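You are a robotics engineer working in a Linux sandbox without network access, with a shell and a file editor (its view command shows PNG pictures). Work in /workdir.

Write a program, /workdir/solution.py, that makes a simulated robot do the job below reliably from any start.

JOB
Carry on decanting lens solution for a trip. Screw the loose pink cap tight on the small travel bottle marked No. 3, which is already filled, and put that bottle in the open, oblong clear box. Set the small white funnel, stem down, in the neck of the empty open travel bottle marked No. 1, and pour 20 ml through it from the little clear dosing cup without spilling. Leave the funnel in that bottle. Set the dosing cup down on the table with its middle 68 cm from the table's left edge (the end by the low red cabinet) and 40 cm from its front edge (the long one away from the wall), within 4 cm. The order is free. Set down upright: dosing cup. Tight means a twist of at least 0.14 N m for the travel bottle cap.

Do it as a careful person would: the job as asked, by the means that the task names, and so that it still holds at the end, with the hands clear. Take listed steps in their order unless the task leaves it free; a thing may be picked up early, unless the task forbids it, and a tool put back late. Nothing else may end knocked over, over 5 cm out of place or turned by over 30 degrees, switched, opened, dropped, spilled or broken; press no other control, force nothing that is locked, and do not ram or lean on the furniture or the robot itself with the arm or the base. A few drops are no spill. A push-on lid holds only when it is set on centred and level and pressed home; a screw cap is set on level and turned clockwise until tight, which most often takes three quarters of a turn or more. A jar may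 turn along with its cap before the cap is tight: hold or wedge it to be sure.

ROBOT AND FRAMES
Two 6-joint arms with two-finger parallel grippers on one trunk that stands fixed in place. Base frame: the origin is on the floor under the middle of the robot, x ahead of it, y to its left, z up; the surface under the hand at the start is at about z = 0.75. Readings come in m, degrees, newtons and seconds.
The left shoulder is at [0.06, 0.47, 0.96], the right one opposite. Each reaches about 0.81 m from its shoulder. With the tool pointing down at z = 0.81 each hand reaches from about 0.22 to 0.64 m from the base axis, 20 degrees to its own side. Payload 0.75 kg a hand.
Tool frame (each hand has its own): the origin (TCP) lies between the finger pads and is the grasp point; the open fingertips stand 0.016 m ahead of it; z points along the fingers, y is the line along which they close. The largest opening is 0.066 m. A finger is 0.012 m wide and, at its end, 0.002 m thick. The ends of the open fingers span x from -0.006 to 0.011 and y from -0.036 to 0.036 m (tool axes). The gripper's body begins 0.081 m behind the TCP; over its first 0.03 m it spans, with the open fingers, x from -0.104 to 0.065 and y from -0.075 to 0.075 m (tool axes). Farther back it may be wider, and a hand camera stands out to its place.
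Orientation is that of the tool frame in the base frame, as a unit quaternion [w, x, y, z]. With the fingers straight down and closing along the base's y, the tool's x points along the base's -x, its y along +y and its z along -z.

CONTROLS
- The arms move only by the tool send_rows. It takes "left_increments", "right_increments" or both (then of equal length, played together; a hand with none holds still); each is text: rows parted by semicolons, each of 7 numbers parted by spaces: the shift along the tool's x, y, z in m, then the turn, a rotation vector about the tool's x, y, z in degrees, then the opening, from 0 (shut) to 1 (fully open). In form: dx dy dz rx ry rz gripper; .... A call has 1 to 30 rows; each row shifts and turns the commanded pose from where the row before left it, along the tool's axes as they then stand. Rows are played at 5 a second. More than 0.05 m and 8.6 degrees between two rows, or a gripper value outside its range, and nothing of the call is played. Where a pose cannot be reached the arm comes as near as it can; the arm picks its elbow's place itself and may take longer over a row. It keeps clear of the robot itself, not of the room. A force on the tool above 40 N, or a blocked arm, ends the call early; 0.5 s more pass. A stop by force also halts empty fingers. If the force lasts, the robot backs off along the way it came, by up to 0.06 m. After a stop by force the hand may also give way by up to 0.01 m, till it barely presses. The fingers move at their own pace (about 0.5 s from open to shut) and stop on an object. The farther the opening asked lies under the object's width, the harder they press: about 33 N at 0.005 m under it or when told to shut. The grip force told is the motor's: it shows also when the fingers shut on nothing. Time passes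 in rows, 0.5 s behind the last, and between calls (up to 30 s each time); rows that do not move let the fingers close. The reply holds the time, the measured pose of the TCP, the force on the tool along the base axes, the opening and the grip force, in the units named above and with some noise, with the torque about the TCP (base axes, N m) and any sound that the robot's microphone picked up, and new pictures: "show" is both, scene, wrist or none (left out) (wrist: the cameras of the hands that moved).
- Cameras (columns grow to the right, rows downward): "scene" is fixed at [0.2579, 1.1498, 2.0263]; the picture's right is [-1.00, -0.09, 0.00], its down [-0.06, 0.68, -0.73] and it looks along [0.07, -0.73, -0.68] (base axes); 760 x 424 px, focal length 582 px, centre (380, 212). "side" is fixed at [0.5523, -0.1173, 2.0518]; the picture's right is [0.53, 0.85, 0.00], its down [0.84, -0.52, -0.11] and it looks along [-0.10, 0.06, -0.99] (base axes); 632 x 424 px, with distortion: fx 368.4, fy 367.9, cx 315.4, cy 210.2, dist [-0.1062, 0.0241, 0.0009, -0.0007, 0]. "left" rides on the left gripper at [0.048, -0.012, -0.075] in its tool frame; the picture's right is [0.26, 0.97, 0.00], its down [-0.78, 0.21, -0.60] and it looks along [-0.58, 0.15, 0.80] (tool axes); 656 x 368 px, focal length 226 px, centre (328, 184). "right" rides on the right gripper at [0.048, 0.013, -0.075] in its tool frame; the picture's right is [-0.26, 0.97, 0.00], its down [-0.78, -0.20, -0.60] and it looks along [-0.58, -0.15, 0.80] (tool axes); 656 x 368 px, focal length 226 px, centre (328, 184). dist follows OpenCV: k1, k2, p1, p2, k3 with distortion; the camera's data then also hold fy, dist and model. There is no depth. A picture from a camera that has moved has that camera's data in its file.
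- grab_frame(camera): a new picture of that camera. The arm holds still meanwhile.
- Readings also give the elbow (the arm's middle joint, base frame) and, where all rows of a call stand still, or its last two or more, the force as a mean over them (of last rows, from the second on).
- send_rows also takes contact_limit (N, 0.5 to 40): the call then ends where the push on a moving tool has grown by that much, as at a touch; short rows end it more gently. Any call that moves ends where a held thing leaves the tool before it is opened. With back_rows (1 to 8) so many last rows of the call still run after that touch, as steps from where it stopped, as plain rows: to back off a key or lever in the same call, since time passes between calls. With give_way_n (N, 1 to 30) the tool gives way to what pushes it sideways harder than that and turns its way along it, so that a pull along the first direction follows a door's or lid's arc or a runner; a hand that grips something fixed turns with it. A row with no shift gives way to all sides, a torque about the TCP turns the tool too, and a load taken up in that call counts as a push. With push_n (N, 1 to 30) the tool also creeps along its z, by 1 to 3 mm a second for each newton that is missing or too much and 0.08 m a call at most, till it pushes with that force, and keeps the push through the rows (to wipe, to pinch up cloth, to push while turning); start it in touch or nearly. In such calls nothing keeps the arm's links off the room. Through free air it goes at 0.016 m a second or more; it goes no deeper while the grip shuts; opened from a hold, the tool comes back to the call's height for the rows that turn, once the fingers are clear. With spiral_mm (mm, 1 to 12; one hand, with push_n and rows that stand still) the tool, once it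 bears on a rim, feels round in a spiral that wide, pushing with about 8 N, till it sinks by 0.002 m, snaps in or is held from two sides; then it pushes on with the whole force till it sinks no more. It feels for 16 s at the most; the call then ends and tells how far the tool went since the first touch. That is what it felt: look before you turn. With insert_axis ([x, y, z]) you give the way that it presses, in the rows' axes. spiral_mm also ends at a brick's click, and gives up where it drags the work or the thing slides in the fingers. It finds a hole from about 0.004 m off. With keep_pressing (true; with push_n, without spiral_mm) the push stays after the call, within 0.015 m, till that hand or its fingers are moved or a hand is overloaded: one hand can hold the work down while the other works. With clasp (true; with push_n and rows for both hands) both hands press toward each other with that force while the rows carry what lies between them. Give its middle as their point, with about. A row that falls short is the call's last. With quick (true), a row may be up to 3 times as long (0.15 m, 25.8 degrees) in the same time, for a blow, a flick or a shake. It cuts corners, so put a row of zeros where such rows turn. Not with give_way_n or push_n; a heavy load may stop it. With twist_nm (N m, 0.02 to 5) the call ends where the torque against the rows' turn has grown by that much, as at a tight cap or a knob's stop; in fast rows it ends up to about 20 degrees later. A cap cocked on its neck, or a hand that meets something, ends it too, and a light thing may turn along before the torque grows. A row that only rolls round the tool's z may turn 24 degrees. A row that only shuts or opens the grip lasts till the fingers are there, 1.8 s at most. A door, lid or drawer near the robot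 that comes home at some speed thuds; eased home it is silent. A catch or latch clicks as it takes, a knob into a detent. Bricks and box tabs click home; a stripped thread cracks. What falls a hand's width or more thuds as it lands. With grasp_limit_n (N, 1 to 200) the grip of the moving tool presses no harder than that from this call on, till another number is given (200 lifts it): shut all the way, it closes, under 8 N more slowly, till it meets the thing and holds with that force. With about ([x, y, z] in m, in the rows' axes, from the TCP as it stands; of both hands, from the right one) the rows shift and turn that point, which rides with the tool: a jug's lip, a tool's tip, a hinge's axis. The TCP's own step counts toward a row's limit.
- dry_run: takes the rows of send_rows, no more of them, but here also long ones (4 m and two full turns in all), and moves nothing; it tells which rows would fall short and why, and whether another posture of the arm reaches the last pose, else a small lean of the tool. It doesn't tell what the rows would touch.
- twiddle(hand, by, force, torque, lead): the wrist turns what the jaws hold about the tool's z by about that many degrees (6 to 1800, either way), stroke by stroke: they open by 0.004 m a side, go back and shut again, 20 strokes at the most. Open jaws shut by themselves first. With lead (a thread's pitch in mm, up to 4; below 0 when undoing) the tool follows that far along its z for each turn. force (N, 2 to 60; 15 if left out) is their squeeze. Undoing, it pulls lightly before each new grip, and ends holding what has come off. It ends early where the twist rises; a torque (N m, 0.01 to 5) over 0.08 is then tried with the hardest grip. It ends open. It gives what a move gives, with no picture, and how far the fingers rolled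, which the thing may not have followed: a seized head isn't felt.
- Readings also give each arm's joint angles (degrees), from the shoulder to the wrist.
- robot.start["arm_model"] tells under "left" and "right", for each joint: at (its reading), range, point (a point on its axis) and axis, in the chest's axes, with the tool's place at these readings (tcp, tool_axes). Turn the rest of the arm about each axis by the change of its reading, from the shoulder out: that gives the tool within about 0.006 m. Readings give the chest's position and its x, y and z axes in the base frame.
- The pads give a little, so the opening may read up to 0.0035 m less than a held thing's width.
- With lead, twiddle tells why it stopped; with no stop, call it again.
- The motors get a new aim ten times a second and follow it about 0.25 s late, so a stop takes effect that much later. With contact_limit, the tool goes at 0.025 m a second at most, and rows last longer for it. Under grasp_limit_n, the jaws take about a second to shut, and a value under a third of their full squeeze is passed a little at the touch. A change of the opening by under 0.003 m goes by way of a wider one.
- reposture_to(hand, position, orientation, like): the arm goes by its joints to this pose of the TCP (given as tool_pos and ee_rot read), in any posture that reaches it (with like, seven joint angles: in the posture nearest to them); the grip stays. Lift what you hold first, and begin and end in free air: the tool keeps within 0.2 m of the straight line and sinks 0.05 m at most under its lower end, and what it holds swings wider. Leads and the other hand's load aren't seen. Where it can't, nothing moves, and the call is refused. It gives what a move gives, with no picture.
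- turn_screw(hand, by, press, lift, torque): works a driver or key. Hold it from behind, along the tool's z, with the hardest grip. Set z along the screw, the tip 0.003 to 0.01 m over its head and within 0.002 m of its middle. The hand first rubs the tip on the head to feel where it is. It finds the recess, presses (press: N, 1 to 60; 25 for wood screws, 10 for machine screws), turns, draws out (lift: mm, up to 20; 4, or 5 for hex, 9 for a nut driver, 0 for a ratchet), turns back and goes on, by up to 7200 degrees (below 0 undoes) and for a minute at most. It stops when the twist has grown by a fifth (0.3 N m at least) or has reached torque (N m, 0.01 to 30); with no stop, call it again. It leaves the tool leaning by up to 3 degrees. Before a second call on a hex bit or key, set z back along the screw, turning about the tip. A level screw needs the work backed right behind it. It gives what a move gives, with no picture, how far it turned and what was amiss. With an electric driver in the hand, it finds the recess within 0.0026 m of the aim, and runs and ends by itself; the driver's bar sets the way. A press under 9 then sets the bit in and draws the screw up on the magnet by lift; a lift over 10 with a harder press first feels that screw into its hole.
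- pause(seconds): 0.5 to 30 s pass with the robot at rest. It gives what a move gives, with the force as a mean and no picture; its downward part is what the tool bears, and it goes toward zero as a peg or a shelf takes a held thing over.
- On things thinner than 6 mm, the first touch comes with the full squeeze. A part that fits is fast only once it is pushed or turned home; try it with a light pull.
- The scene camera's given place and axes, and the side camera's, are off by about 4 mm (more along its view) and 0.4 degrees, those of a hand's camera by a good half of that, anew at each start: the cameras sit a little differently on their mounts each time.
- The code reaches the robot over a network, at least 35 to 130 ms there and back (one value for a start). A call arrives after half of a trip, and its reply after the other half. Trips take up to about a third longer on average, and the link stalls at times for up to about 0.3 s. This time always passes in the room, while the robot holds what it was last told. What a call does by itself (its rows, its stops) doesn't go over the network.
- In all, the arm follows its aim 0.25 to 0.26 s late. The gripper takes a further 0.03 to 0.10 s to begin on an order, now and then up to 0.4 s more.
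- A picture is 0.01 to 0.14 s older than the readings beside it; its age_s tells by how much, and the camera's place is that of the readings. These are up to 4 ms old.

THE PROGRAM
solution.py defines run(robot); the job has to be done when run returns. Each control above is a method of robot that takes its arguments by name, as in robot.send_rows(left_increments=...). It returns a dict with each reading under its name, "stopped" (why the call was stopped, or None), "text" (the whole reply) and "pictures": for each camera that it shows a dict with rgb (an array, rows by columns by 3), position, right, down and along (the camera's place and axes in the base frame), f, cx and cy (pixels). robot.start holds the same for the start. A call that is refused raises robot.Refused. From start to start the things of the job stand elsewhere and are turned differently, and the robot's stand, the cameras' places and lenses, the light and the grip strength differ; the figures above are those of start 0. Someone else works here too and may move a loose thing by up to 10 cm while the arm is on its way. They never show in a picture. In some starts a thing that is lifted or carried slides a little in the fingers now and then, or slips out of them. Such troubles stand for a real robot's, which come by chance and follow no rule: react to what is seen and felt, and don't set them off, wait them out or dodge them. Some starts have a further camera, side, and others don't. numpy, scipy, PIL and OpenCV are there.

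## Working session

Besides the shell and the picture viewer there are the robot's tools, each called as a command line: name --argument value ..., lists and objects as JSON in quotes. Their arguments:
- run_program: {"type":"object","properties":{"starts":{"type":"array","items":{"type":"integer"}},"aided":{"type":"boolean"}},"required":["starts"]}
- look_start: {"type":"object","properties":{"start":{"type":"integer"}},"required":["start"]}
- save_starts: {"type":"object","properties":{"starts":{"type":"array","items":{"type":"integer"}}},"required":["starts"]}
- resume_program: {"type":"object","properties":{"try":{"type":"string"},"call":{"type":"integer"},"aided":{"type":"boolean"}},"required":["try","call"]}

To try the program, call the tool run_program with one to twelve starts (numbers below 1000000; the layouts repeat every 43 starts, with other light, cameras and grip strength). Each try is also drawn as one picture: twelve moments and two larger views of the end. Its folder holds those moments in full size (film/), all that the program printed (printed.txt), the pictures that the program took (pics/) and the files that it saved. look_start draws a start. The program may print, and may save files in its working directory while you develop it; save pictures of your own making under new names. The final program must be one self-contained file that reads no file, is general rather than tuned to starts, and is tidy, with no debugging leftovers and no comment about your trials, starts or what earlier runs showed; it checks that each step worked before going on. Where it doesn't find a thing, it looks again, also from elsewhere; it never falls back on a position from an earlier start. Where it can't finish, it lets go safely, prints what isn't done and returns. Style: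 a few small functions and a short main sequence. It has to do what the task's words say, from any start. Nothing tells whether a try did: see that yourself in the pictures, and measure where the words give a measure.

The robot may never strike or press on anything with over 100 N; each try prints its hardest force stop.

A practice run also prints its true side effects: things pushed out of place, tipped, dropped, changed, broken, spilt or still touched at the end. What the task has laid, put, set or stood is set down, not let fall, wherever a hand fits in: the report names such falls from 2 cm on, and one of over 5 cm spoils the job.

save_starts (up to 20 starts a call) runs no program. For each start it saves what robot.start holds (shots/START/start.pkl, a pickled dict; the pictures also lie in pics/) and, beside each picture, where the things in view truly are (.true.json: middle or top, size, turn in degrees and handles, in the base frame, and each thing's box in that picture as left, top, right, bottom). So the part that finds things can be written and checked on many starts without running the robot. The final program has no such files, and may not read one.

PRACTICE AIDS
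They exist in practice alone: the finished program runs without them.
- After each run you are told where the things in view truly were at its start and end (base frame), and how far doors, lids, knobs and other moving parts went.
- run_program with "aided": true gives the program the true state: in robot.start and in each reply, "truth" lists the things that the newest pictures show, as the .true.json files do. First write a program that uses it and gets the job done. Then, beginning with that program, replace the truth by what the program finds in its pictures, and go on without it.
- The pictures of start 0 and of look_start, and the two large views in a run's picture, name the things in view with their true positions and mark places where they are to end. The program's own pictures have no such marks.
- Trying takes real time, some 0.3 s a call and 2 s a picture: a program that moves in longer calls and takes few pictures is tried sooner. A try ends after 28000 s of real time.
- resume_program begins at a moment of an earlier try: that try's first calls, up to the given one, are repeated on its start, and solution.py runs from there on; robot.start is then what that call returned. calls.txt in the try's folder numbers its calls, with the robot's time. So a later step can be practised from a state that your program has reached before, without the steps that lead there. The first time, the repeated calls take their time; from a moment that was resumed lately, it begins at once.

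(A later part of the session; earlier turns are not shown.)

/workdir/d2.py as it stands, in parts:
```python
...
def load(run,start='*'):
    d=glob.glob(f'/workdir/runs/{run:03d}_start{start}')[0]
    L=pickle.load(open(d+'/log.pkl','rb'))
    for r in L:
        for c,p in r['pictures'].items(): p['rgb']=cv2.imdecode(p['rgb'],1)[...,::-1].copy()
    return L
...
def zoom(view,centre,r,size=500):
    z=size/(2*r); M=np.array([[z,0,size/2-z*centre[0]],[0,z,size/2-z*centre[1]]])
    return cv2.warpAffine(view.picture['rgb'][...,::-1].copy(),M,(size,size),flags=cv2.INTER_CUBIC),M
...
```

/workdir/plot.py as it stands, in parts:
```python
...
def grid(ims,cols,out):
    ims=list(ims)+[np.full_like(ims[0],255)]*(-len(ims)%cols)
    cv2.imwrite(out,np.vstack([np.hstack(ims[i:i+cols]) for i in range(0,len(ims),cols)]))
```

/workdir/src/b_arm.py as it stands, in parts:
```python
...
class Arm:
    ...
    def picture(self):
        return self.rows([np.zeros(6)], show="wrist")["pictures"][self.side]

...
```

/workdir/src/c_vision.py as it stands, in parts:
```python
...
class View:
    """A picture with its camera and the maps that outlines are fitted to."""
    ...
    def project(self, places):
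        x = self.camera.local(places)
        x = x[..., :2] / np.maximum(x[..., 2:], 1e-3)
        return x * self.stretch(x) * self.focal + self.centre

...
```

```bash
cd /workdir; cat src/c_vision.py src/d_world.py
```

```text
# ---------------------------------------------------------------- pictures

EDGE_BLOOM = 0.4  # pixels by which blur widens a bright thing
FINGERTIPS = np.array([[0.0083, -0.0335, 0.016], [0.0080, 0.0335, 0.016]])  # their inner corners

Fit = namedtuple("Fit", "foot axis score")


class View:
    """A picture with its camera and the maps that outlines are fitted to."""

    def __init__(self, picture, camera=None):
        self.picture, self.camera = picture, camera or given_camera(picture)
        self.focal = np.array([picture["f"], picture.get("fy", picture["f"])])
        self.centre = np.array([picture["cx"], picture["cy"]]) - 0.5
        self.dist = picture.get("dist", (0, 0))
        rgb = picture["rgb"].astype(np.float32)
        red, green, blue = cv2.split(cv2.GaussianBlur(rgb, (0, 0), 1.2))
        self.wood = (blue < 0.45 * red) & (green < 0.75 * red) & (green > 0.4 * red) & (red > 35)
        level = np.percentile(red[self.wood], 70) if self.wood.sum() > 500 else 150
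        self.rgb = rgb * np.float32(150 / level)
        dark = ((red - blue < 0.12 * level) & (red < 0.42 * level)).astype(np.uint8)
        dark = cv2.dilate(cv2.morphologyEx(dark, cv2.MORPH_OPEN, np.ones((7, 7))), np.ones((7, 7)))
        self.free = np.pad(1 - dark[2:-2, 2:-2], 2).astype(np.float32)  # not hidden by the robot
        self.shade = cv2.GaussianBlur(self.rgb[..., 2], (0, 0), 0.6)
        slope = np.dstack(np.gradient(np.log(cv2.GaussianBlur(self.shade, (0, 0), 0.7) + 15))[::-1])
        self.slope = slope * (self.free / np.sqrt((slope ** 2).sum(2) + 0.05 ** 2))[..., None]

    def stretch(self, x):
        r2 = (x * x).sum(-1, keepdims=True)
        return 1 + self.dist[0] * r2 + self.dist[1] * r2 * r2

    def project(self, places):
        x = self.camera.local(places)
        x = x[..., :2] / np.maximum(x[..., 2:], 1e-3)
        return x * self.stretch(x) * self.focal + self.centre

    def ray(self, pixels):
        seen = x = (np.asarray(pixels) - self.centre) / self.focal
        for _ in range(5):
            x = seen / self.stretch(x)
        return unit(np.concatenate([x, np.ones_like(x[..., :1])], -1) @ self.camera.axes.T)

    def at_height(self, pixels, z):
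        rays = self.ray(pixels)
        return self.camera.origin + rays * (z - self.camera.origin[2]) / rays[..., 2:]


def sample(image, pixels):
    return map_coordinates(image, np.moveaxis(pixels, -1, 0)[::-1], order=1, mode="nearest")


def silhouette(shape, eye):
    """Points and outward normals of a round shape's outline as seen from an eye, in its own axes."""
    sides = np.diff(shape, axis=0)
    slants = np.r_[-np.pi / 2, np.arctan2(-sides[:, 0], sides[:, 1]), np.pi / 2]
    parts, around = [], np.linspace(0, 2 * np.pi, 72, endpoint=False)
    for (r, z), low, high in zip(shape, slants, slants[1:]):
        slant = np.arctan((r - eye[0] * np.cos(around) - eye[1] * np.sin(around)) / (eye[2] - z + 1e-9))
        parts.append(np.stack(np.broadcast_arrays(r, z, around, slant), 1)[(low <= slant) & (slant <= high)])
    for corner, side, slant in zip(shape, sides, slants[1:]):
        count = 1 + int(np.linalg.norm(side) / 0.0015)
        r, z = (corner + side * (np.arange(count)[:, None] + 0.5) / count).T
        cosine = (r + np.tan(slant) * (z - eye[2])) / (np.hypot(*eye[:2]) + 1e-9)
        for sign in (1, -1):
            turn = np.arctan2(eye[1], eye[0]) + sign * np.arccos(np.clip(cosine, -1, 1))
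            parts.append(np.stack(np.broadcast_arrays(r, z, turn, slant), 1)[np.abs(cosine) < 1])
    r, z, turn, slant = np.vstack(parts).T
    points = np.c_[r * np.cos(turn), r * np.sin(turn), z]
    normals = np.c_[np.cos(slant) * np.cos(turn), np.cos(slant) * np.sin(turn), np.sin(slant)]
    levels = np.r_[shape[:, 1], np.linspace(0, shape[-1, 1], 30)]
    along = (levels - eye[2]) / (points[:, 2:] - eye[2] + 1e-9)
    passing = np.hypot(*(eye[i] + along * (points[:, i:i + 1] - eye[i]) for i in (0, 1)))
    outer = (passing - np.interp(levels, shape[:, 1], shape[:, 0])).min(1) > -2e-4
    return points[outer], normals[outer]


def outline(view, shape, foot, axis):
    """The outline of a thing in a view: places, pixels and the pixels' outward normals."""
    across = unit(np.cross(axis, [0.3, 0.9, 0.1]))
    body = Pose(foot, np.transpose([across, np.cross(axis, across), axis]))
    points, normals = silhouette(shape, body.local(view.camera.origin))
    places = body.place(points)
    pixels = view.project(places)
    keep = np.unique(np.round(pixels / 1.5), axis=0, return_index=True)[1]
    return places[keep], pixels[keep], unit((normals @ body.axes.T @ view.camera.axes)[keep, :2])


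def slide(view, shape, foot, axis, span):
    """Shift an outline across the view, at three distances, to where the edges suit it best."""
    fits = []
    sight = foot + axis * shape[:, 1].mean() - view.camera.origin
    for scale in (0.94, 1.0, 1.06):
        tried = foot + sight * (scale - 1)
        _, pixels, normals = outline(view, shape, tried, axis)
        pixel_size = scale * max(sight @ view.camera.axes[:, 2], 0.03) / view.focal[0]
        reach = 1 + int(span / pixel_size)
        inside = np.all((pixels > -reach) & (pixels < np.add(view.shade.shape[::-1], reach - 1)), axis=1)
        slope = np.pad(view.slope, ((2 * reach,) * 2, (2 * reach,) * 2, (0, 0)))
        votes = np.zeros((2 * reach + 1,) * 2)
        for (u, v), normal in zip(np.round(pixels[inside]).astype(int) + reach, normals[inside]):
            votes -= slope[v:v + 2 * reach + 1, u:u + 2 * reach + 1] @ normal
        shift = np.array(np.unravel_index(votes.argmax(), votes.shape)[::-1]) - reach
        fits.append(Fit(tried + view.camera.axes[:, :2] @ shift * pixel_size, axis, votes.max() / len(pixels)))
    return max(fits, key=lambda fit: fit.score)


def nearest_edges(view, pixels, normals, reach):
    """How far outward of each outline pixel the edge lies, and how clear it is (0 to 1)."""
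    steps = np.arange(-reach - 2, reach + 2.01, 0.25)
    shade = sample(view.shade, pixels[:, None] + steps[:, None] * normals[:, None])
    fall, steps = shade[:, :-6] - shade[:, 6:], steps[3:-3]
    clear = np.tanh(fall / (shade[:, 6:] + 15) / 0.6) * np.exp(-0.5 * (steps / reach) ** 2)
    clear *= (fall >= np.roll(fall, 1, 1)) & (fall >= np.roll(fall, -1, 1))
    return steps[clear.argmax(1)] - EDGE_BLOOM, np.clip(clear.max(1), 0, 1) * sample(view.free, pixels)


def snap(view, shape, foot, axis, lean):
    """Draw an outline onto the nearest edges; its axis may change by about `lean` degrees."""
    turned = np.zeros(3)
    stiffness = 2 / np.r_[[0.02] * 3, [np.radians(lean)] * 3]
    for reach in (4, 3, 2, 2, 1.5, 1.5):
        places, pixels, normals = outline(view, shape, foot, axis)
        gaps, clear = nearest_edges(view, pixels, normals, reach)
        middle = foot + axis * shape[:, 1].mean()
        nudges = [*np.eye(3), *(np.cross(e, places - middle) for e in np.eye(3))]
        slopes = np.array([((view.project(places + 1e-5 * n) - pixels) * normals).sum(1) for n in nudges]).T / 1e-5
        change = np.zeros(6)
        for _ in range(5):
            weights = np.sqrt(clear / (1 + ((gaps - slopes @ change) / (0.3 * reach)) ** 2))
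            change = np.linalg.lstsq(np.vstack([slopes * weights[:, None], np.diag(stiffness)]),
                                     np.r_[gaps * weights, stiffness * np.r_[ORIGIN, -turned]], rcond=None)[0]
        turned += change[3:]
        axis = Rotation.from_rotvec(change[3:]).apply(axis)
        foot = middle + change[:3] - axis * shape[:, 1].mean()
    seen = max(sample(view.free, pixels).sum(), 0.5 * len(pixels))
    return Fit(foot, axis, (clear * np.exp(-0.5 * (gaps - slopes @ change) ** 2)).sum() / seen)


def locate(view, shape, foot, axis=UP, span=0.02, lean=2.0):
    """Fit a thing that is within about `span` of where it is expected."""
    for width in (span, 0.004):
        foot = slide(view, shape, foot, axis, width).foot
    return snap(view, shape, foot, axis, lean)


def fingertip_pixels(pictures, side):
    """The inner corners of the open fingertips: they stay dark while the background changes."""
    red = np.max([picture["rgb"][..., 0] for picture in pictures], axis=0).astype(np.float32)
    red = red if side == "left" else red[:, ::-1]
    corners = []
    for corner, outward in (((234, 96), (1, -1)), ((382, 134), (-0.3, -1))):
        patch = cv2.resize(red[corner[1]:corner[1] + 40, corner[0]:corner[0] + 40], None, fx=4, fy=4)
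        dark = np.argwhere(patch < np.percentile(patch, [4, 60]).mean())[:, ::-1] / 4 - 0.375 + corner
        corners.append(dark[np.argmax(dark @ outward)])
    return np.array(corners) if side == "left" else np.array(corners)[::-1] * [-1, 1] + [red.shape[1] - 1, 0]


def seat_camera(arm, pictures):
    """Shift a hand's camera to where it sees the open fingertips in their true place."""
    rays = View(pictures[0], arm.camera).ray(fingertip_pixels(pictures, arm.side))
    tips = FINGERTIPS if arm.side == "left" else FINGERTIPS[::-1] * [1, -1, 1]
    across = np.eye(3) - rays[:, :, None] * rays[:, None]
    shift = np.linalg.solve(across.sum(0) + 0.03 * np.eye(3), np.einsum("nij,nj->i", across, tips - arm.camera.origin))
    if np.linalg.norm(shift) < 0.006:
        arm.camera = Pose(arm.camera.origin + shift, arm.camera.axes)
# ---------------------------------------------------------------- what is where

Sighting = namedtuple("Sighting", "arm joints mark seen")


class Mark:
    """A spot on the table where a thing has stood still; `spread` is the doubt of the first guess."""

    def __init__(self, xy, spread):
        self.guess, self.xy, self.spread = np.array(xy[:2]), np.array(xy[:2]), spread


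class Thing:
    def __init__(self, name, shape, xy, spread=0.01):
        self.name, self.shape, self.height = name, shape, shape[-1, 1]
        self.stand(xy, spread)

    def stand(self, xy, spread=0.03):
        self.foot, self.mark = on_table(xy), Mark(xy, spread)

    def at(self, height):
        return self.foot + height * UP


class World:
    """The arms and all sightings, from which the errors of the joint readings are reckoned."""

    def __init__(self, robot):
        self.robot = robot
        readings = dict(robot.start)
        self.left, self.right = self.arms = [Arm(robot, side, readings) for side in ("left", "right")]
        self.sightings = []

    def calibrate(self):
        marks = list({sighting.mark: None for sighting in self.sightings})

        def errors(x):
            offsets, spots = dict(zip(self.arms, x[:12].reshape(2, 6))), dict(zip(marks, x[12:].reshape(-1, 2)))
            found = [x[:12] / np.tile(JOINT_DOUBT, 2), *((spots[m] - m.guess) / m.spread for m in marks)]
            for arm, joints, mark, (middle, height) in self.sightings:
                camera = arm.chain(joints + offsets[arm]).then(arm.camera)
                miss, far = camera.local(on_table(spots[mark], height)) - middle, np.linalg.norm(middle)
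                deep = unit(middle) * (miss @ unit(middle))
                miss = (miss - deep) / (0.0007 + 0.003 * far) + deep / (0.001 + 0.05 * far ** 2)
                found.append(miss / (1 + miss @ miss / 9) ** 0.35)
            return np.concatenate(found)

        x = np.concatenate([self.left.offsets, self.right.offsets, *(mark.xy for mark in marks)])
        x = least_squares(errors, x, x_scale="jac", max_nfev=12).x
        self.left.offsets, self.right.offsets = x[:12].reshape(2, 6)
        for mark, xy in zip(marks, x[12:].reshape(-1, 2)):
            mark.xy = xy

    def sight(self, arm, view, thing, fit):
        """Take in a fit of a standing thing; this latest sighting says where it is."""
        height = thing.shape[:, 1].mean()
        middle = view.camera.local(fit.foot + height * fit.axis)
        self.sightings.append(Sighting(arm, arm.joints(), thing.mark, (middle, height)))
        self.calibrate()
        camera = arm.pose().then(arm.camera)
        ray = camera.axes @ middle
        ray *= (1 + (TABLE + height - camera.origin[2]) / ray[2]) / 2
        thing.foot = camera.origin + ray - height * UP
```

```bash
cd /workdir; cat exp/devwrap.py exp/common.py exp/score.py; cat d2.py plot.py state.py
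```

```text
# ================= development only
import pickle, traceback, time
np.set_printoptions(precision=4, suppress=True, linewidth=170)
LOG=[]; STATE={'truth':{}, 'n':0}
class Logged:
    def __init__(s, robot):
        s._r=robot; s.start=robot.start; s.Refused=robot.Refused; s._keep('start',{},robot.start)
    def _keep(s,name,args,rep):
        d={k:v for k,v in rep.items() if k!='pictures'}; d['call']=name; d['args']=args
        d['pictures']={c:{k:(v if k!='rgb' else cv2.imencode('.png',v[...,::-1])[1]) for k,v in p.items()} for c,p in (rep.get('pictures') or {}).items()}
        w=STATE.get('world')
        if w: d['arms']={a.side:dict(offsets=a.offsets.tolist(),camera=[a.camera.origin.tolist(),a.camera.axes.tolist()],aim=a.aim.tolist(),opening=a.opening) for a in w.arms}
        LOG.append(d)
        if 't' in rep: STATE['t']=rep['t']
        if rep.get('truth'): STATE['list']=rep['truth']
    def __getattr__(s,name):
        def f(**a):
            rep=getattr(s._r,name)(**a); s._keep(name,a,rep); return rep
        return f
def say(*a): print(f"[{len(LOG)-1} t{STATE.get('t',0):.0f}]",*a)
def mm(v): return np.round(np.asarray(v)*1e3,1)
def truth(name,i=0,lst=None):
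    L=[t for t in (lst or STATE['list']) if t['name']==name]
    return L[i] if len(L)>i else None
def status(arm,tag=''):
    p=arm.pose()
    say(tag,arm.side[0],'tcp',mm(p.origin),'lag',np.round(arm.aim-arm.joints(),1),'q',np.round(arm.joints(),0),'F',arm.read('wrist_force'),'M',arm.read('moment'),'gap',arm.read('finger_gap'),arm.read('finger_force'),arm.readings['stopped'] or '')
_locate=locate
def locate(view,shape,foot,*a,**k):
    fit=_locate(view,shape,foot,*a,**k)
    if STATE.get('draw',True):
        px=outline(view,shape,fit.foot,fit.axis)[1]; c=px.mean(0); r=int(max(40,0.75*np.ptp(px,axis=0).max())); z=300/(2*r)
        M=np.array([[z,0,150-z*c[0]],[0,z,150-z*c[1]]])
        im=cv2.warpAffine(view.picture['rgb'][...,::-1].copy(),M,(300,300),flags=cv2.INTER_CUBIC)
        for p in px: cv2.circle(im,tuple(np.round(M@[*p,1]).astype(int).tolist()),1,(0,255,0),-1)
        cv2.putText(im,f"c{len(LOG)-1} s{fit.score:.2f}",(3,14),0,0.5,(255,255,255),1)
        STATE.setdefault('fits',[]).append(im)
    return fit
def dump():
    pickle.dump(LOG,open('log.pkl','wb'))
    F=STATE.get('fits',[])
    for k in range(0,len(F),24):
        f=F[k:k+24]; f=f+[np.zeros_like(f[0])]*(-len(f)%6)
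        cv2.imwrite(f'fits{k//24}.jpg',cv2.resize(np.vstack([np.hstack(f[i:i+6]) for i in range(0,len(f),6)]),None,fx=.8,fy=.8,interpolation=cv2.INTER_AREA))
_init=World.__init__
def _winit(s,robot):
    _init(s,robot); STATE['world']=s
World.__init__=_winit
def restore(robot,arms):
    pics=robot.start.setdefault('pictures',{}) or {}
    dummy=dict(position=[0,0,0],right=[1,0,0],down=[0,1,0],along=[0,0,1])
    robot.start=dict(robot.start,pictures={'left':dummy,'right':dummy,**pics})
    w=World(robot)
    for a in w.arms:
        d=arms.get(a.side,{})
        for k,v in d.items(): setattr(a,k,Pose(np.array(v[0]),np.array(v[1])) if k=='camera' else v if k=='opening' else np.array(v))
    return w
_run=run
def run(robot):
    try: _run(Logged(robot))
    except Exception: print(traceback.format_exc()[-900:])
    finally: dump()
NAMES=dict(cap=('travel bottle cap',0),b3=('travel bottle',0),b1=('travel bottle',1),funnel=('small funnel',0),cup=('dosing cup',0),box=('travel box',0))
SHAPES=dict(cap=CAP,b3=BOTTLE,b1=BOTTLE,funnel=FUNNEL,cup=CUP)
def things_from_truth():
    rng=np.random.default_rng(0); STATE['true0']={k:on_table(truth(*NAMES[k])['centre']) for k in NAMES}
    return {k:Thing(k,SHAPES[k],STATE['true0'][k][:2]+rng.normal(0,0.005,2)) for k in SHAPES}
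def look(w,arm,th,tilt,roll,d,span=0.025):
    arm.go(th.at(th.height/2),leaning(tilt,roll),np.array([0,0,d]),roll=roll if tilt==0 else None,within=0.006,speed=0.2)
    v=arm.view(); fit=locate(v,th.shape,th.foot,span=span,lean=3); before=fit.foot.copy()
    w.sight(arm,v,th,fit); true=STATE.get('true0',{}).get(th.name,th.foot)
    say(arm.side[0],th.name,tilt,roll,d,'score %.2f'%fit.score,'before',mm(before-true),'after',mm(th.foot-true),'off',np.round(arm.offsets,1))
    return v.picture
def park(arm):
    arm.glide([arm.posture(arm.shoulder+[0.27,0,0.06],-UP,roll=0)],0.2)
def st(arm,tag,*names):
    extra=[l for l in arm.readings['text'].split('\n') if not l.startswith(('left','right','t:','chest'))][:3]
    ts=[truth(*NAMES[n]) for n in names]
    say(tag,arm.side[0],'tcp',mm(arm.pose().origin),'q',np.round(arm.joints()),'F',arm.read('wrist_force'),'M',arm.read('moment'),'gap',arm.read('finger_gap'),arm.read('finger_force'),[t and (t['centre'],t['yaw'],t['tilt']) for t in ts],extra or '')
def score_spots(view, shape, spots):
    """How well a standing shape suits the edges at each of many spots, and how much of it is in view."""
    scores, seen = np.zeros((2, len(spots)))
    toward = (view.camera.origin - spots) @ [1, 1j, 0]
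    rings = np.round(np.abs(toward) / 0.05)
    maps = np.dstack([view.slope, view.free])
    for ring in np.unique(rings):
        these = rings == ring
        points, normals = silhouette(shape, np.array([0.05 * ring, 0, view.camera.origin[2] - TABLE]))
        keep = np.unique(np.round(points / 0.004), axis=0, return_index=True)[1]
        turn = np.exp(1j * np.angle(toward[these]))[:, None]
        points, normals = (np.stack(np.broadcast_arrays((turn * (v @ [1, 1j, 0])).real, (turn * (v @ [1, 1j, 0])).imag,
                                                        v[:, 2]), -1) for v in (points[keep], normals[keep]))
        pixels = view.project(spots[these, None] + points).astype(np.float32)
        found = cv2.remap(maps, pixels, None, cv2.INTER_LINEAR)
        scores[these] = -(found[..., :2] * unit(normals @ view.camera.axes[:, :2])).sum(2).mean(1)
        seen[these] = found[..., 2].mean(1)
    return scores, seen
import pickle,glob,json,sys
exec(''.join(open(p).read()+'\n' for p in sorted(glob.glob('/workdir/src/*.py'))))
from sheet import sheet
np.set_printoptions(precision=4,suppress=True,linewidth=170)
def mm(v): return np.round(np.asarray(v)*1e3,1)
def load(run,start='*'):
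    d=glob.glob(f'/workdir/runs/{run:03d}_start{start}')[0]
    L=pickle.load(open(d+'/log.pkl','rb'))
    for r in L:
        for c,p in r['pictures'].items(): p['rgb']=cv2.imdecode(p['rgb'],1)[...,::-1].copy()
    return L
def shot(s):
    st=pickle.load(open(f'/workdir/shots/{s}/start.pkl','rb'))
    T={}
    for c in st['pictures']:
        for t in json.load(open(f'/workdir/shots/{s}/pics/000_{c}.true.json'))['things']:
            T[(t['name'],tuple(t.get('centre',t.get('top'))))]=t
    return st,list(T.values())
def logview(r,side):
    a=Arm(None,side,r); d=r['arms'][side]; a.offsets=np.array(d['offsets']); a.camera=Pose(*map(np.array,d['camera']))
    return a,View(r['pictures'][side],a.pose().then(a.camera))
def zoom(view,centre,r,size=500):
    z=size/(2*r); M=np.array([[z,0,size/2-z*centre[0]],[0,z,size/2-z*centre[1]]])
    return cv2.warpAffine(view.picture['rgb'][...,::-1].copy(),M,(size,size),flags=cv2.INTER_CUBIC),M
def dots(im,M,px,col):
    for p in px: cv2.circle(im,tuple(np.round(M@[*p,1]).astype(int).tolist()),1,col,-1)
import numpy as np,cv2
COL=[(0,0,255),(0,160,0),(255,0,0),(0,160,200),(200,0,200),(160,160,0),(0,0,0)]
def panel(series,title='',size=(420,300),ylim=None):
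    W,H=size; im=np.full((H,W,3),255,np.uint8)
    xs=np.concatenate([np.asarray(s[0],float) for s in series]); ys=np.concatenate([np.asarray(s[1],float) for s in series])
    x0,x1=xs.min(),xs.max(); y0,y1=ylim or (ys.min(),ys.max()); y1+=1e-9; x1+=1e-9
    f=lambda x,y:(int(45+(x-x0)/(x1-x0)*(W-55)),int(H-20-(y-y0)/(y1-y0)*(H-40)))
    for y in np.linspace(y0,y1,5): cv2.line(im,f(x0,y),f(x1,y),(220,)*3); cv2.putText(im,'%.2f'%y,(1,f(x0,y)[1]+4),0,0.38,(0,0,0))
    if y0<0<y1: cv2.line(im,f(x0,0),f(x1,0),(150,)*3)
    for x in np.linspace(x0,x1,5): cv2.putText(im,'%.2f'%x,(f(x,y0)[0]-22,H-5),0,0.38,(0,0,0))
    for k,s in enumerate(series):
        P=[f(x,y) for x,y in zip(s[0],s[1])]
        if len(s)<3: cv2.polylines(im,[np.array(P)],False,COL[k%7],1)
        for p in P: cv2.circle(im,p,2,COL[k%7],-1)
    cv2.putText(im,title,(50,13),0,0.45,(0,0,0)); return im
def grid(ims,cols,out):
    ims=list(ims)+[np.full_like(ims[0],255)]*(-len(ims)%cols)
    cv2.imwrite(out,np.vstack([np.hstack(ims[i:i+cols]) for i in range(0,len(ims),cols)]))
import sys,pickle,glob
d=glob.glob(f'/workdir/runs/{int(sys.argv[1]):03d}_*')[0]
L=pickle.load(open(d+'/log.pkl','rb')); n=int(sys.argv[2])
first=sum(1 for _ in open(d+'/calls.txt'))-(len(L)-1)
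open('/workdir/exp/state.py','w').write('ARMS='+repr(L[n-first]['arms'])+'\n'); print(d,first,L[n-first]['call'])
```

```bash
cd /workdir; for f in e5 e7 e8 e9 e10; do echo "#### $f"; cat exp/$f.py; done; echo; cat t9.py t10.py t11.py; cat sheet.py
```

```text
#### e5
def run(robot):
    w=World(robot); T=things_from_truth(); L,R=w.arms
    for a in w.arms: a.sync(); park(a)
    pics=[look(w,R,T['cup'],0,0,0.16),look(w,R,T['cup'],0,90,0.14),look(w,R,T['b1'],0,0,0.14),look(w,R,T['b1'],40,0,0.14),look(w,R,T['funnel'],40,0,0.14)]
    c=R.camera.origin; seat_camera(R,pics); say('mount',mm(R.camera.origin-c))
    look(w,R,T['cup'],45,0,0.14); park(R)
    pics=[look(w,L,T['funnel'],40,0,0.14),look(w,L,T['b3'],35,0,0.13),look(w,L,T['cap'],0,-60,0.14),look(w,L,T['cap'],0,-150,0.14)]
    c=L.camera.origin; seat_camera(L,pics); say('mount',mm(L.camera.origin-c))
    cap,b=T['cap'],T['b3']
    look(w,L,cap,0,-160,0.06,0.01)
    L.go(cap.at(0.045),-UP,within=0.001); L.go(cap.at(0.021),-UP,speed=0.05,within=0.001)
    v=L.view(); fit=locate(v,CAP,cap.foot,span=0.006); say('cap in tool',mm(L.pose().local(fit.foot)),fit.score)
    L.grip(0,200); L.go(cap.at(0.17),-UP,speed=0.1)
    v=L.view(); fit=locate(v,CAP,L.pose().place([0,0,0.021]),span=0.006,lean=5); held=L.pose().local(fit.foot); up=fit.axis@L.pose().axes; say('cap in tool',mm(held),up,fit.score)
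    for h in (0.15,0.125):
        L.go(b.at(h),-UP,held); v=L.view(); fit=locate(v,BOTTLE,b.foot,span=0.02); w.sight(L,v,b,fit); say('b3',mm(b.foot-STATE['true0']['b3']),fit.score)
    L.go(b.at(0.088),-UP,held,speed=0.05,within=0.001); L.picture(); st(L,'over','cap','b3')
    L.go(b.at(0.070),-UP,held,speed=0.03,within=1); L.picture(); st(L,'down','cap','b3')
    L.rows([np.zeros(6)]*6,push_n=5,show='wrist'); st(L,'push','cap','b3')
    L.rows([[0,0,0,0,0,15]]*21,push_n=6,show='wrist'); st(L,'turned','cap','b3')
    L.sync(); st(L,'sync')
    L.go(L.pose().origin+[0,0,0.02],-UP,speed=0.05,within=1); L.picture(); st(L,'lift','cap','b3')
    L.go(L.pose().origin+[0,0,0.13],-UP); L.go(np.array([0.33,0.12,1.0]),-UP,roll=0); L.picture(); st(L,'meet','cap','b3')
    body=L.pose().place([0,0,0.058])
    R.go(body,leaning(90),np.array([0,0,0.12])); R.picture(); st(R,'near'); robot.grab_frame(camera='scene')
    R.go(body,leaning(90),np.array([0,0,0.06])); R.picture(); st(R,'near')
    R.go(body,leaning(90),ORIGIN,speed=0.05,within=0.002); R.picture(); st(R,'at','cap','b3'); robot.grab_frame(camera='scene'); robot.grab_frame(camera='side')
#### e7
def run(robot):
    w=World(robot); T=things_from_truth(); L,R=w.arms
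    for a in w.arms: a.sync(); park(a)
    pics=[look(w,R,T['cup'],0,0,0.16),look(w,R,T['cup'],0,90,0.14),look(w,R,T['b1'],0,0,0.14),look(w,R,T['b1'],40,0,0.14),look(w,R,T['funnel'],40,0,0.14)]
    seat_camera(R,pics)
    f,b,cup=T['funnel'],T['b1'],T['cup']; up=leaning(38)
    look(w,R,f,38,0,0.08,0.01)
    R.go(f.at(0.053),up,np.array([0,0,0.03]),speed=0.05,within=0.001)
    R.go(f.at(0.053),up,np.array([0,0,0.002]),speed=0.04,within=0.001)
    v=R.view(); fit=locate(v,FUNNEL,f.foot,span=0.006); say('rim in tool',mm(R.pose().local(fit.foot+0.053*fit.axis)),fit.score)
    R.grip(0,7); R.rows([np.zeros(6)]*5); R.picture(); st(R,'shut','funnel')
    held=R.pose().local(fit.foot)
    R.go(f.at(0.11),up,held,speed=0.08)
    def in_hand(shape,held,up):
        v=R.view(); p=R.pose(); fit=locate(v,shape,p.place(held),p.axes@up,span=0.006,lean=6); h,u=p.local(fit.foot),fit.axis@p.axes
        say('in hand',mm(h-held),'%.1f deg, score %.2f'%(angle(u,up),fit.score)); return h,u
    held,up=in_hand(FUNNEL,held,up); st(R,'up','funnel')
    for h in (0.11,0.092):
        R.go(b.at(h),up,held,within=0.002); v=R.view(); fit=locate(v,BOTTLE,b.foot,span=0.02); w.sight(R,v,b,fit); say('b1',mm(b.foot-STATE['true0']['b1']),fit.score)
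    held,up=in_hand(FUNNEL,held,up)
    R.go(b.at(0.084),up,held,speed=0.04,within=0.001); R.picture(); st(R,'over','funnel','b1')
    for h in (0.072,0.062,0.054):
        R.go(b.at(h),up,held,speed=0.03,within=0.002); R.picture(); st(R,'down','funnel','b1')
    R.grip(0.066); R.picture(); st(R,'open','funnel','b1')
    R.go(R.pose().origin+[0,0,0.05],up,speed=0.08); v=R.view(); st(R,'clear','funnel','b1')
    fit=locate(v,FUNNEL[1:],b.at(0.053),span=0.01,lean=8); say('funnel',mm(fit.foot-b.foot),fit.axis,fit.score)
    rim=fit.foot+0.056*fit.axis
    look(w,R,cup,35,0,0.14); look(w,R,cup,55,0,0.06,0.01); up=leaning(55)
    R.go(cup.at(0.025),up,np.array([0,0,0.002]),speed=0.04,within=0.0015); R.picture()
    held=R.pose().local(cup.foot); up=R.pose().axes[2]; held[1]=0; up[1]=0
    R.grip(0,12); R.rows([np.zeros(6)]*5); R.picture(); st(R,'shut','cup')
    R.go(cup.at(0.13),up,held,speed=0.08); R.picture(); st(R,'up','cup')
    say('held',held.tolist(),up.tolist(),rim.tolist())
    d=np.array([0,1.,0]); lip=held+0.041*up+0.020*d
    R.go(rim+[0,0,0.06],up,lip,speed=0.08); R.picture(); st(R,'over','cup')
    for al in (20,30,36,42,48,54,60,66,72,78,86,95):
        a=np.radians(al); R.go(rim+[0,0,np.interp(al,[20,35,70],[0.05,0.036,0.026])],np.cos(a)*up-np.sin(a)*d,lip,speed=0.04); R.rows([np.zeros(6)]*5,show='wrist'); st(R,al,'cup')
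        if al in (48,72): robot.grab_frame(camera='scene')
#### e8
def run(robot):
    w=World(robot); L,R=w.arms
    for a in w.arms: a.sync(); park(a)
    R.go(np.array([0.40,-0.085,0.93]),leaning(38,-8),within=1)
    out=[]
    def move(j,d,rest=1):
        q=R.aim.copy(); q[j]+=d
        R.rows([R.step(R.aim,q)]+[np.zeros(6)]*rest); R.aim=q; out.append((j,d,q.copy(),R.joints(),R.read('tool_pos')))
    for j,s in ((0,0.06),(1,0.3),(2,0.15),(3,0.15),(4,0.12),(5,0.15)):
        move(j,10*s)
        for k in range(4): move(j,s)
        for k in range(14): move(j,-s)
        for k in range(14): move(j,s)
        move(j,-14*s)
    pickle.dump(out,open('out.pkl','wb'))
#### e9
def run(robot):
    w=World(robot); L,R=w.arms
    for a in w.arms: a.sync(); park(a)
    rng=np.random.default_rng(int(robot.start['left_tool_pos'][0]*1e4))
    for arm,tilt,tip in ((R,30,np.array([.027,0,.046])),(L,0,np.array([0,0,.021]))):
        up=leaning(tilt)
        for k in range(6):
            p=arm.shoulder+about_z(rng.uniform(30,60)*(1 if arm is R else -1))@[rng.uniform(.42,.62) if arm is R else rng.uniform(.4,.53),0,0]; p[2]=0.87
            arm.go(p+0.04*UP,up,tip,within=1); out=[]
            def step(h):
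                arm.glide([arm.posture(p+h*UP,up,tip)],0.04); e=arm.pose().place(tip)-p; out.append('%.1f/%.1f'%(1e3*np.hypot(*e[:2]),1e3*e[2])); return e
            for h in (0.016,0.009,0.005): e=step(h)
            for i in range(8):
                if np.hypot(*e[:2])<0.0008 and e[2]<0.005: break
                e=step(min(0.003,e[2]) if e[2]>0.0015 else 0.003)
            out.append('|')
            if k%2: step(-0.003)
            else:
                q=arm.joints(); q[1]+=np.degrees(0.006/apart(p,arm.shoulder)); arm.glide([q*[1,1,1,arm is L,1,1]],0.04); e=arm.pose().place(tip)-p
                d=unit((p-arm.shoulder)*[1,1,0]); out.append('dip r%.1f t%.1f z%.1f'%(1e3*e@d,1e3*np.cross(d,e)[2],1e3*e[2]))
            say(arm.side[0],' '.join(out))
        park(arm)
#### e10
def run(robot):
    w=World(robot); T=things_from_truth(); L,R=w.arms
    for a in w.arms: a.sync(); park(a)
    robot.grab_frame(camera='scene')
    for arm,targets in ((R,[(0.45,-0.33),(0.33,-0.08),(0.55,-0.08)]),(L,[(0.32,0.14),(0.52,0.22),(0.55,0.04)])):
        for xy in targets:
            arm.glide([arm.posture(on_table(xy),leaning(25),np.array([0,0,0.30]))],0.2); arm.picture()
        for n in ('cup','b1') if arm is R else ('cap','funnel','b3'):
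            th=T[n]; arm.glide([arm.posture(th.at(th.height/2),leaning(35),np.array([0,0,0.15]))],0.2); arm.picture()
        box=STATE['true0']['box']
        if (apart(box,R.shoulder)<apart(box,L.shoulder))==(arm is R):
            arm.glide([arm.posture(box+0.03*UP,leaning(30),np.array([0,0,0.26]))],0.2); arm.picture()
        park(arm)

from d2 import *
import time
exec(open('exp/score.py').read())
X,Y=np.arange(0.18,0.74,0.003),np.arange(-0.52,0.42,0.003)
G=np.stack(np.meshgrid(X,Y,[TABLE],indexing='ij'),-1).reshape(-1,3)
SH=dict(cap=CAP,cup=CUP,funnel=FUNNEL,bottle=BOTTLE)
out={}
for s in (0,1,3,4,5,7,11,13,16,23,28,31):
    L=load(17,s); P=[(c,r) for r in L[1:] for c in r['pictures']]
    views=[View(P[0][1]['pictures']['scene'])]+[View(r['pictures']['right']) for c,r in P if c=='right'][:3]+[View(r['pictures']['left']) for c,r in P if c=='left'][:3]
    t0=time.time(); M={}
    for k,sh in SH.items():
        M[k]=[]
        for v in views:
            px=v.project(G+sh[:,1].mean()*UP).astype(np.float32).reshape(len(X),len(Y),2)
            ok=(cv2.remap(v.free,px,None,cv2.INTER_NEAREST)>0).ravel()
            sc,se=np.zeros((2,len(G))); sc[ok],se[ok]=score_spots(v,sh,G[ok])
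            M[k].append(np.array([sc,se]).reshape(2,len(X),len(Y)).astype(np.float16))
    out[s]=M; print(s,round(time.time()-t0,1),end='; ',flush=True)
pickle.dump(out,open('maps.pkl','wb'))
from d2 import *
out=pickle.load(open('maps.pkl','rb'))
X,Y=np.arange(0.18,0.74,0.003),np.arange(-0.52,0.42,0.003)
for s,M in out.items():
    st,T=shot(s); tr=[t for t in T if 'centre' in t]
    line=f'{s:2d} '
    for k in M:
        A=np.array(M[k],np.float32); disc=cv2.getStructuringElement(cv2.MORPH_ELLIPSE,(13,13))
        sc=np.array([cv2.dilate(a[0],disc) for a in A]); se=A[:,1]
        C=cv2.GaussianBlur((sc*se**2).sum(0)/((se**3).sum(0)+0.7),(0,0),2)
        line+=f'| {k}: '
        for n in range(4 if k=='bottle' else 3):
            i,j=np.unravel_index(C.argmax(),C.shape); p=np.array([X[i],Y[j]]); near=min(tr,key=lambda t:apart(t['centre'],p))
            line+='%s%.0f:%.2f '%(near['name'].split()[-1][:3],1e3*apart(near['centre'],p),C[i,j]); cv2.circle(C,(int(j),int(i)),13,0,-1)
    print(line)
from d2 import *
import time
SH=dict(cap=CAP,cup=CUP,funnel=FUNNEL,bottle=BOTTLE)
NAMES=dict(cap=('travel bottle cap',0),b3=('travel bottle',0),b1=('travel bottle',1),funnel=('small funnel',0),cup=('dosing cup',0),box=('travel box',0))
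ims=[]
def tint(v,f,lo,hi,r=0.009):
    side=unit(np.cross(f.axis,v.camera.origin-f.foot))
    P=np.array([f.foot+h*f.axis+a*side for h in np.linspace(lo,hi,6) for a in np.linspace(-r,r,7)])
    Q=np.array([f.foot+h*f.axis+a*side for h in np.linspace(lo,hi,6) for a in (-0.03,-0.025,0.025,0.03)])
    g=lambda P:np.array([sample(v.rgb[...,c],v.project(P)) for c in range(3)]).T
    return g(P),g(Q)
for s in (0,1,3,4,5,7,11,13,16,23,28,31):
    L=load(17,s); P=[(c,r) for r in L[1:] for c in r['pictures']]; T=shot(s)[1]
    R=[r for c,r in P if c=='right'][3:5]; Lf=[r for c,r in P if c=='left'][3:6]; line=f'{s:2d} '
    for n,r,side in zip(('cup','b1','cap','funnel','b3'),R+Lf,['right']*2+['left']*3):
        v=View(r['pictures'][side]); c=[t for t in L[0]['truth'] if t['name']==NAMES[n][0]][NAMES[n][1]]['centre']
        fits={k:locate(v,sh,on_table(c),span=0.03,lean=3) for k,sh in SH.items()}
        k=n if n in SH else 'bottle'; f=fits[k]; other=max((g.score,kk) for kk,g in fits.items() if kk!=k)
        line+='| %s %.2f (%s %.2f) '%(n,f.score,other[1][:3],other[0])
        if k=='bottle':
            a,b=tint(v,f,0.003,0.02); line+='B/R %.2f/%.2f '%(np.median(a[:,2]/a[:,0]),np.median(b[:,2]/b[:,0]))
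            im,M=zoom(v,v.project(f.foot+0.04*f.axis),50,200); dots(im,M,outline(v,BOTTLE,f.foot,f.axis)[1][::3],(0,255,0)); ims.append(im)
    print(line)
from plot import grid
grid(ims,8,'v/a.png')
import sys,cv2,numpy as np
def sheet(files,out,cols=2,scale=1.0):
    ims=[cv2.imread(f) if isinstance(f,str) else f for f in files]
    ims=[cv2.resize(i,None,fx=scale,fy=scale,interpolation=cv2.INTER_CUBIC if scale>1 else cv2.INTER_AREA) for i in ims]
    h=max(i.shape[0] for i in ims); w=max(i.shape[1] for i in ims)
    rows=(len(ims)+cols-1)//cols
    S=np.zeros((rows*h,cols*w,3),np.uint8)
    for k,i in enumerate(ims):
        r,c=divmod(k,cols); S[r*h:r*h+i.shape[0],c*w:c*w+i.shape[1]]=i
        if isinstance(files[k],str): cv2.putText(S,files[k][-32:],(c*w+3,r*h+14),0,0.45,(0,255,255),1)
    cv2.imwrite(out,S)
if __name__=='__main__':
    sheet(sys.argv[4:],sys.argv[1],int(sys.argv[2]),float(sys.argv[3]))
```

View /workdir/start0/pics/000_scene.png

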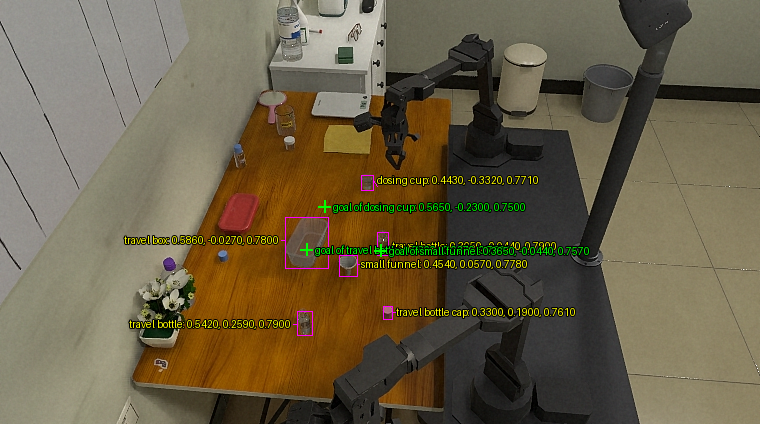

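```bash
cd /workdir; cat > t12.py <<'E'
from d2 import *
from plot import grid
ims=[];sc=[]
for s in (0,1,3,4,5,7,11,13,16,23,28,31):
    L=load(17,s); P=[(c,r) for r in L[1:] for c in r['pictures']]
    R=[r for c,r in P if c=='right']; Lf=[r for c,r in P if c=='left']
    side,r=('right',R[5]) if len(R)>5 else ('left',Lf[6])
    v=View(r['pictures'][side]); t=[t for t in L[0]['truth'] if t['name']=='travel box'][0]
    if s==0: print(t)
    im,M=zoom(v,v.project(np.array(t['centre'])),100,330); ims.append(im)
    v=View(P[0][1]['pictures']['scene']); sc.append(cv2.resize(v.picture['rgb'][...,::-1],None,fx=.6,fy=.6,interpolation=cv2.INTER_AREA))
grid(ims,4,'v/a.png'); grid(sc,3,'v/b.png')
E
python3 t12.py
```

```text
{'name': 'travel box', 'centre': [0.586, -0.027, 0.78], 'size': [0.162, 0.09, 0.061], 'yaw': 80.0, 'tilt': 0, 'foot_top_z': [0.75, 0.811]}
```

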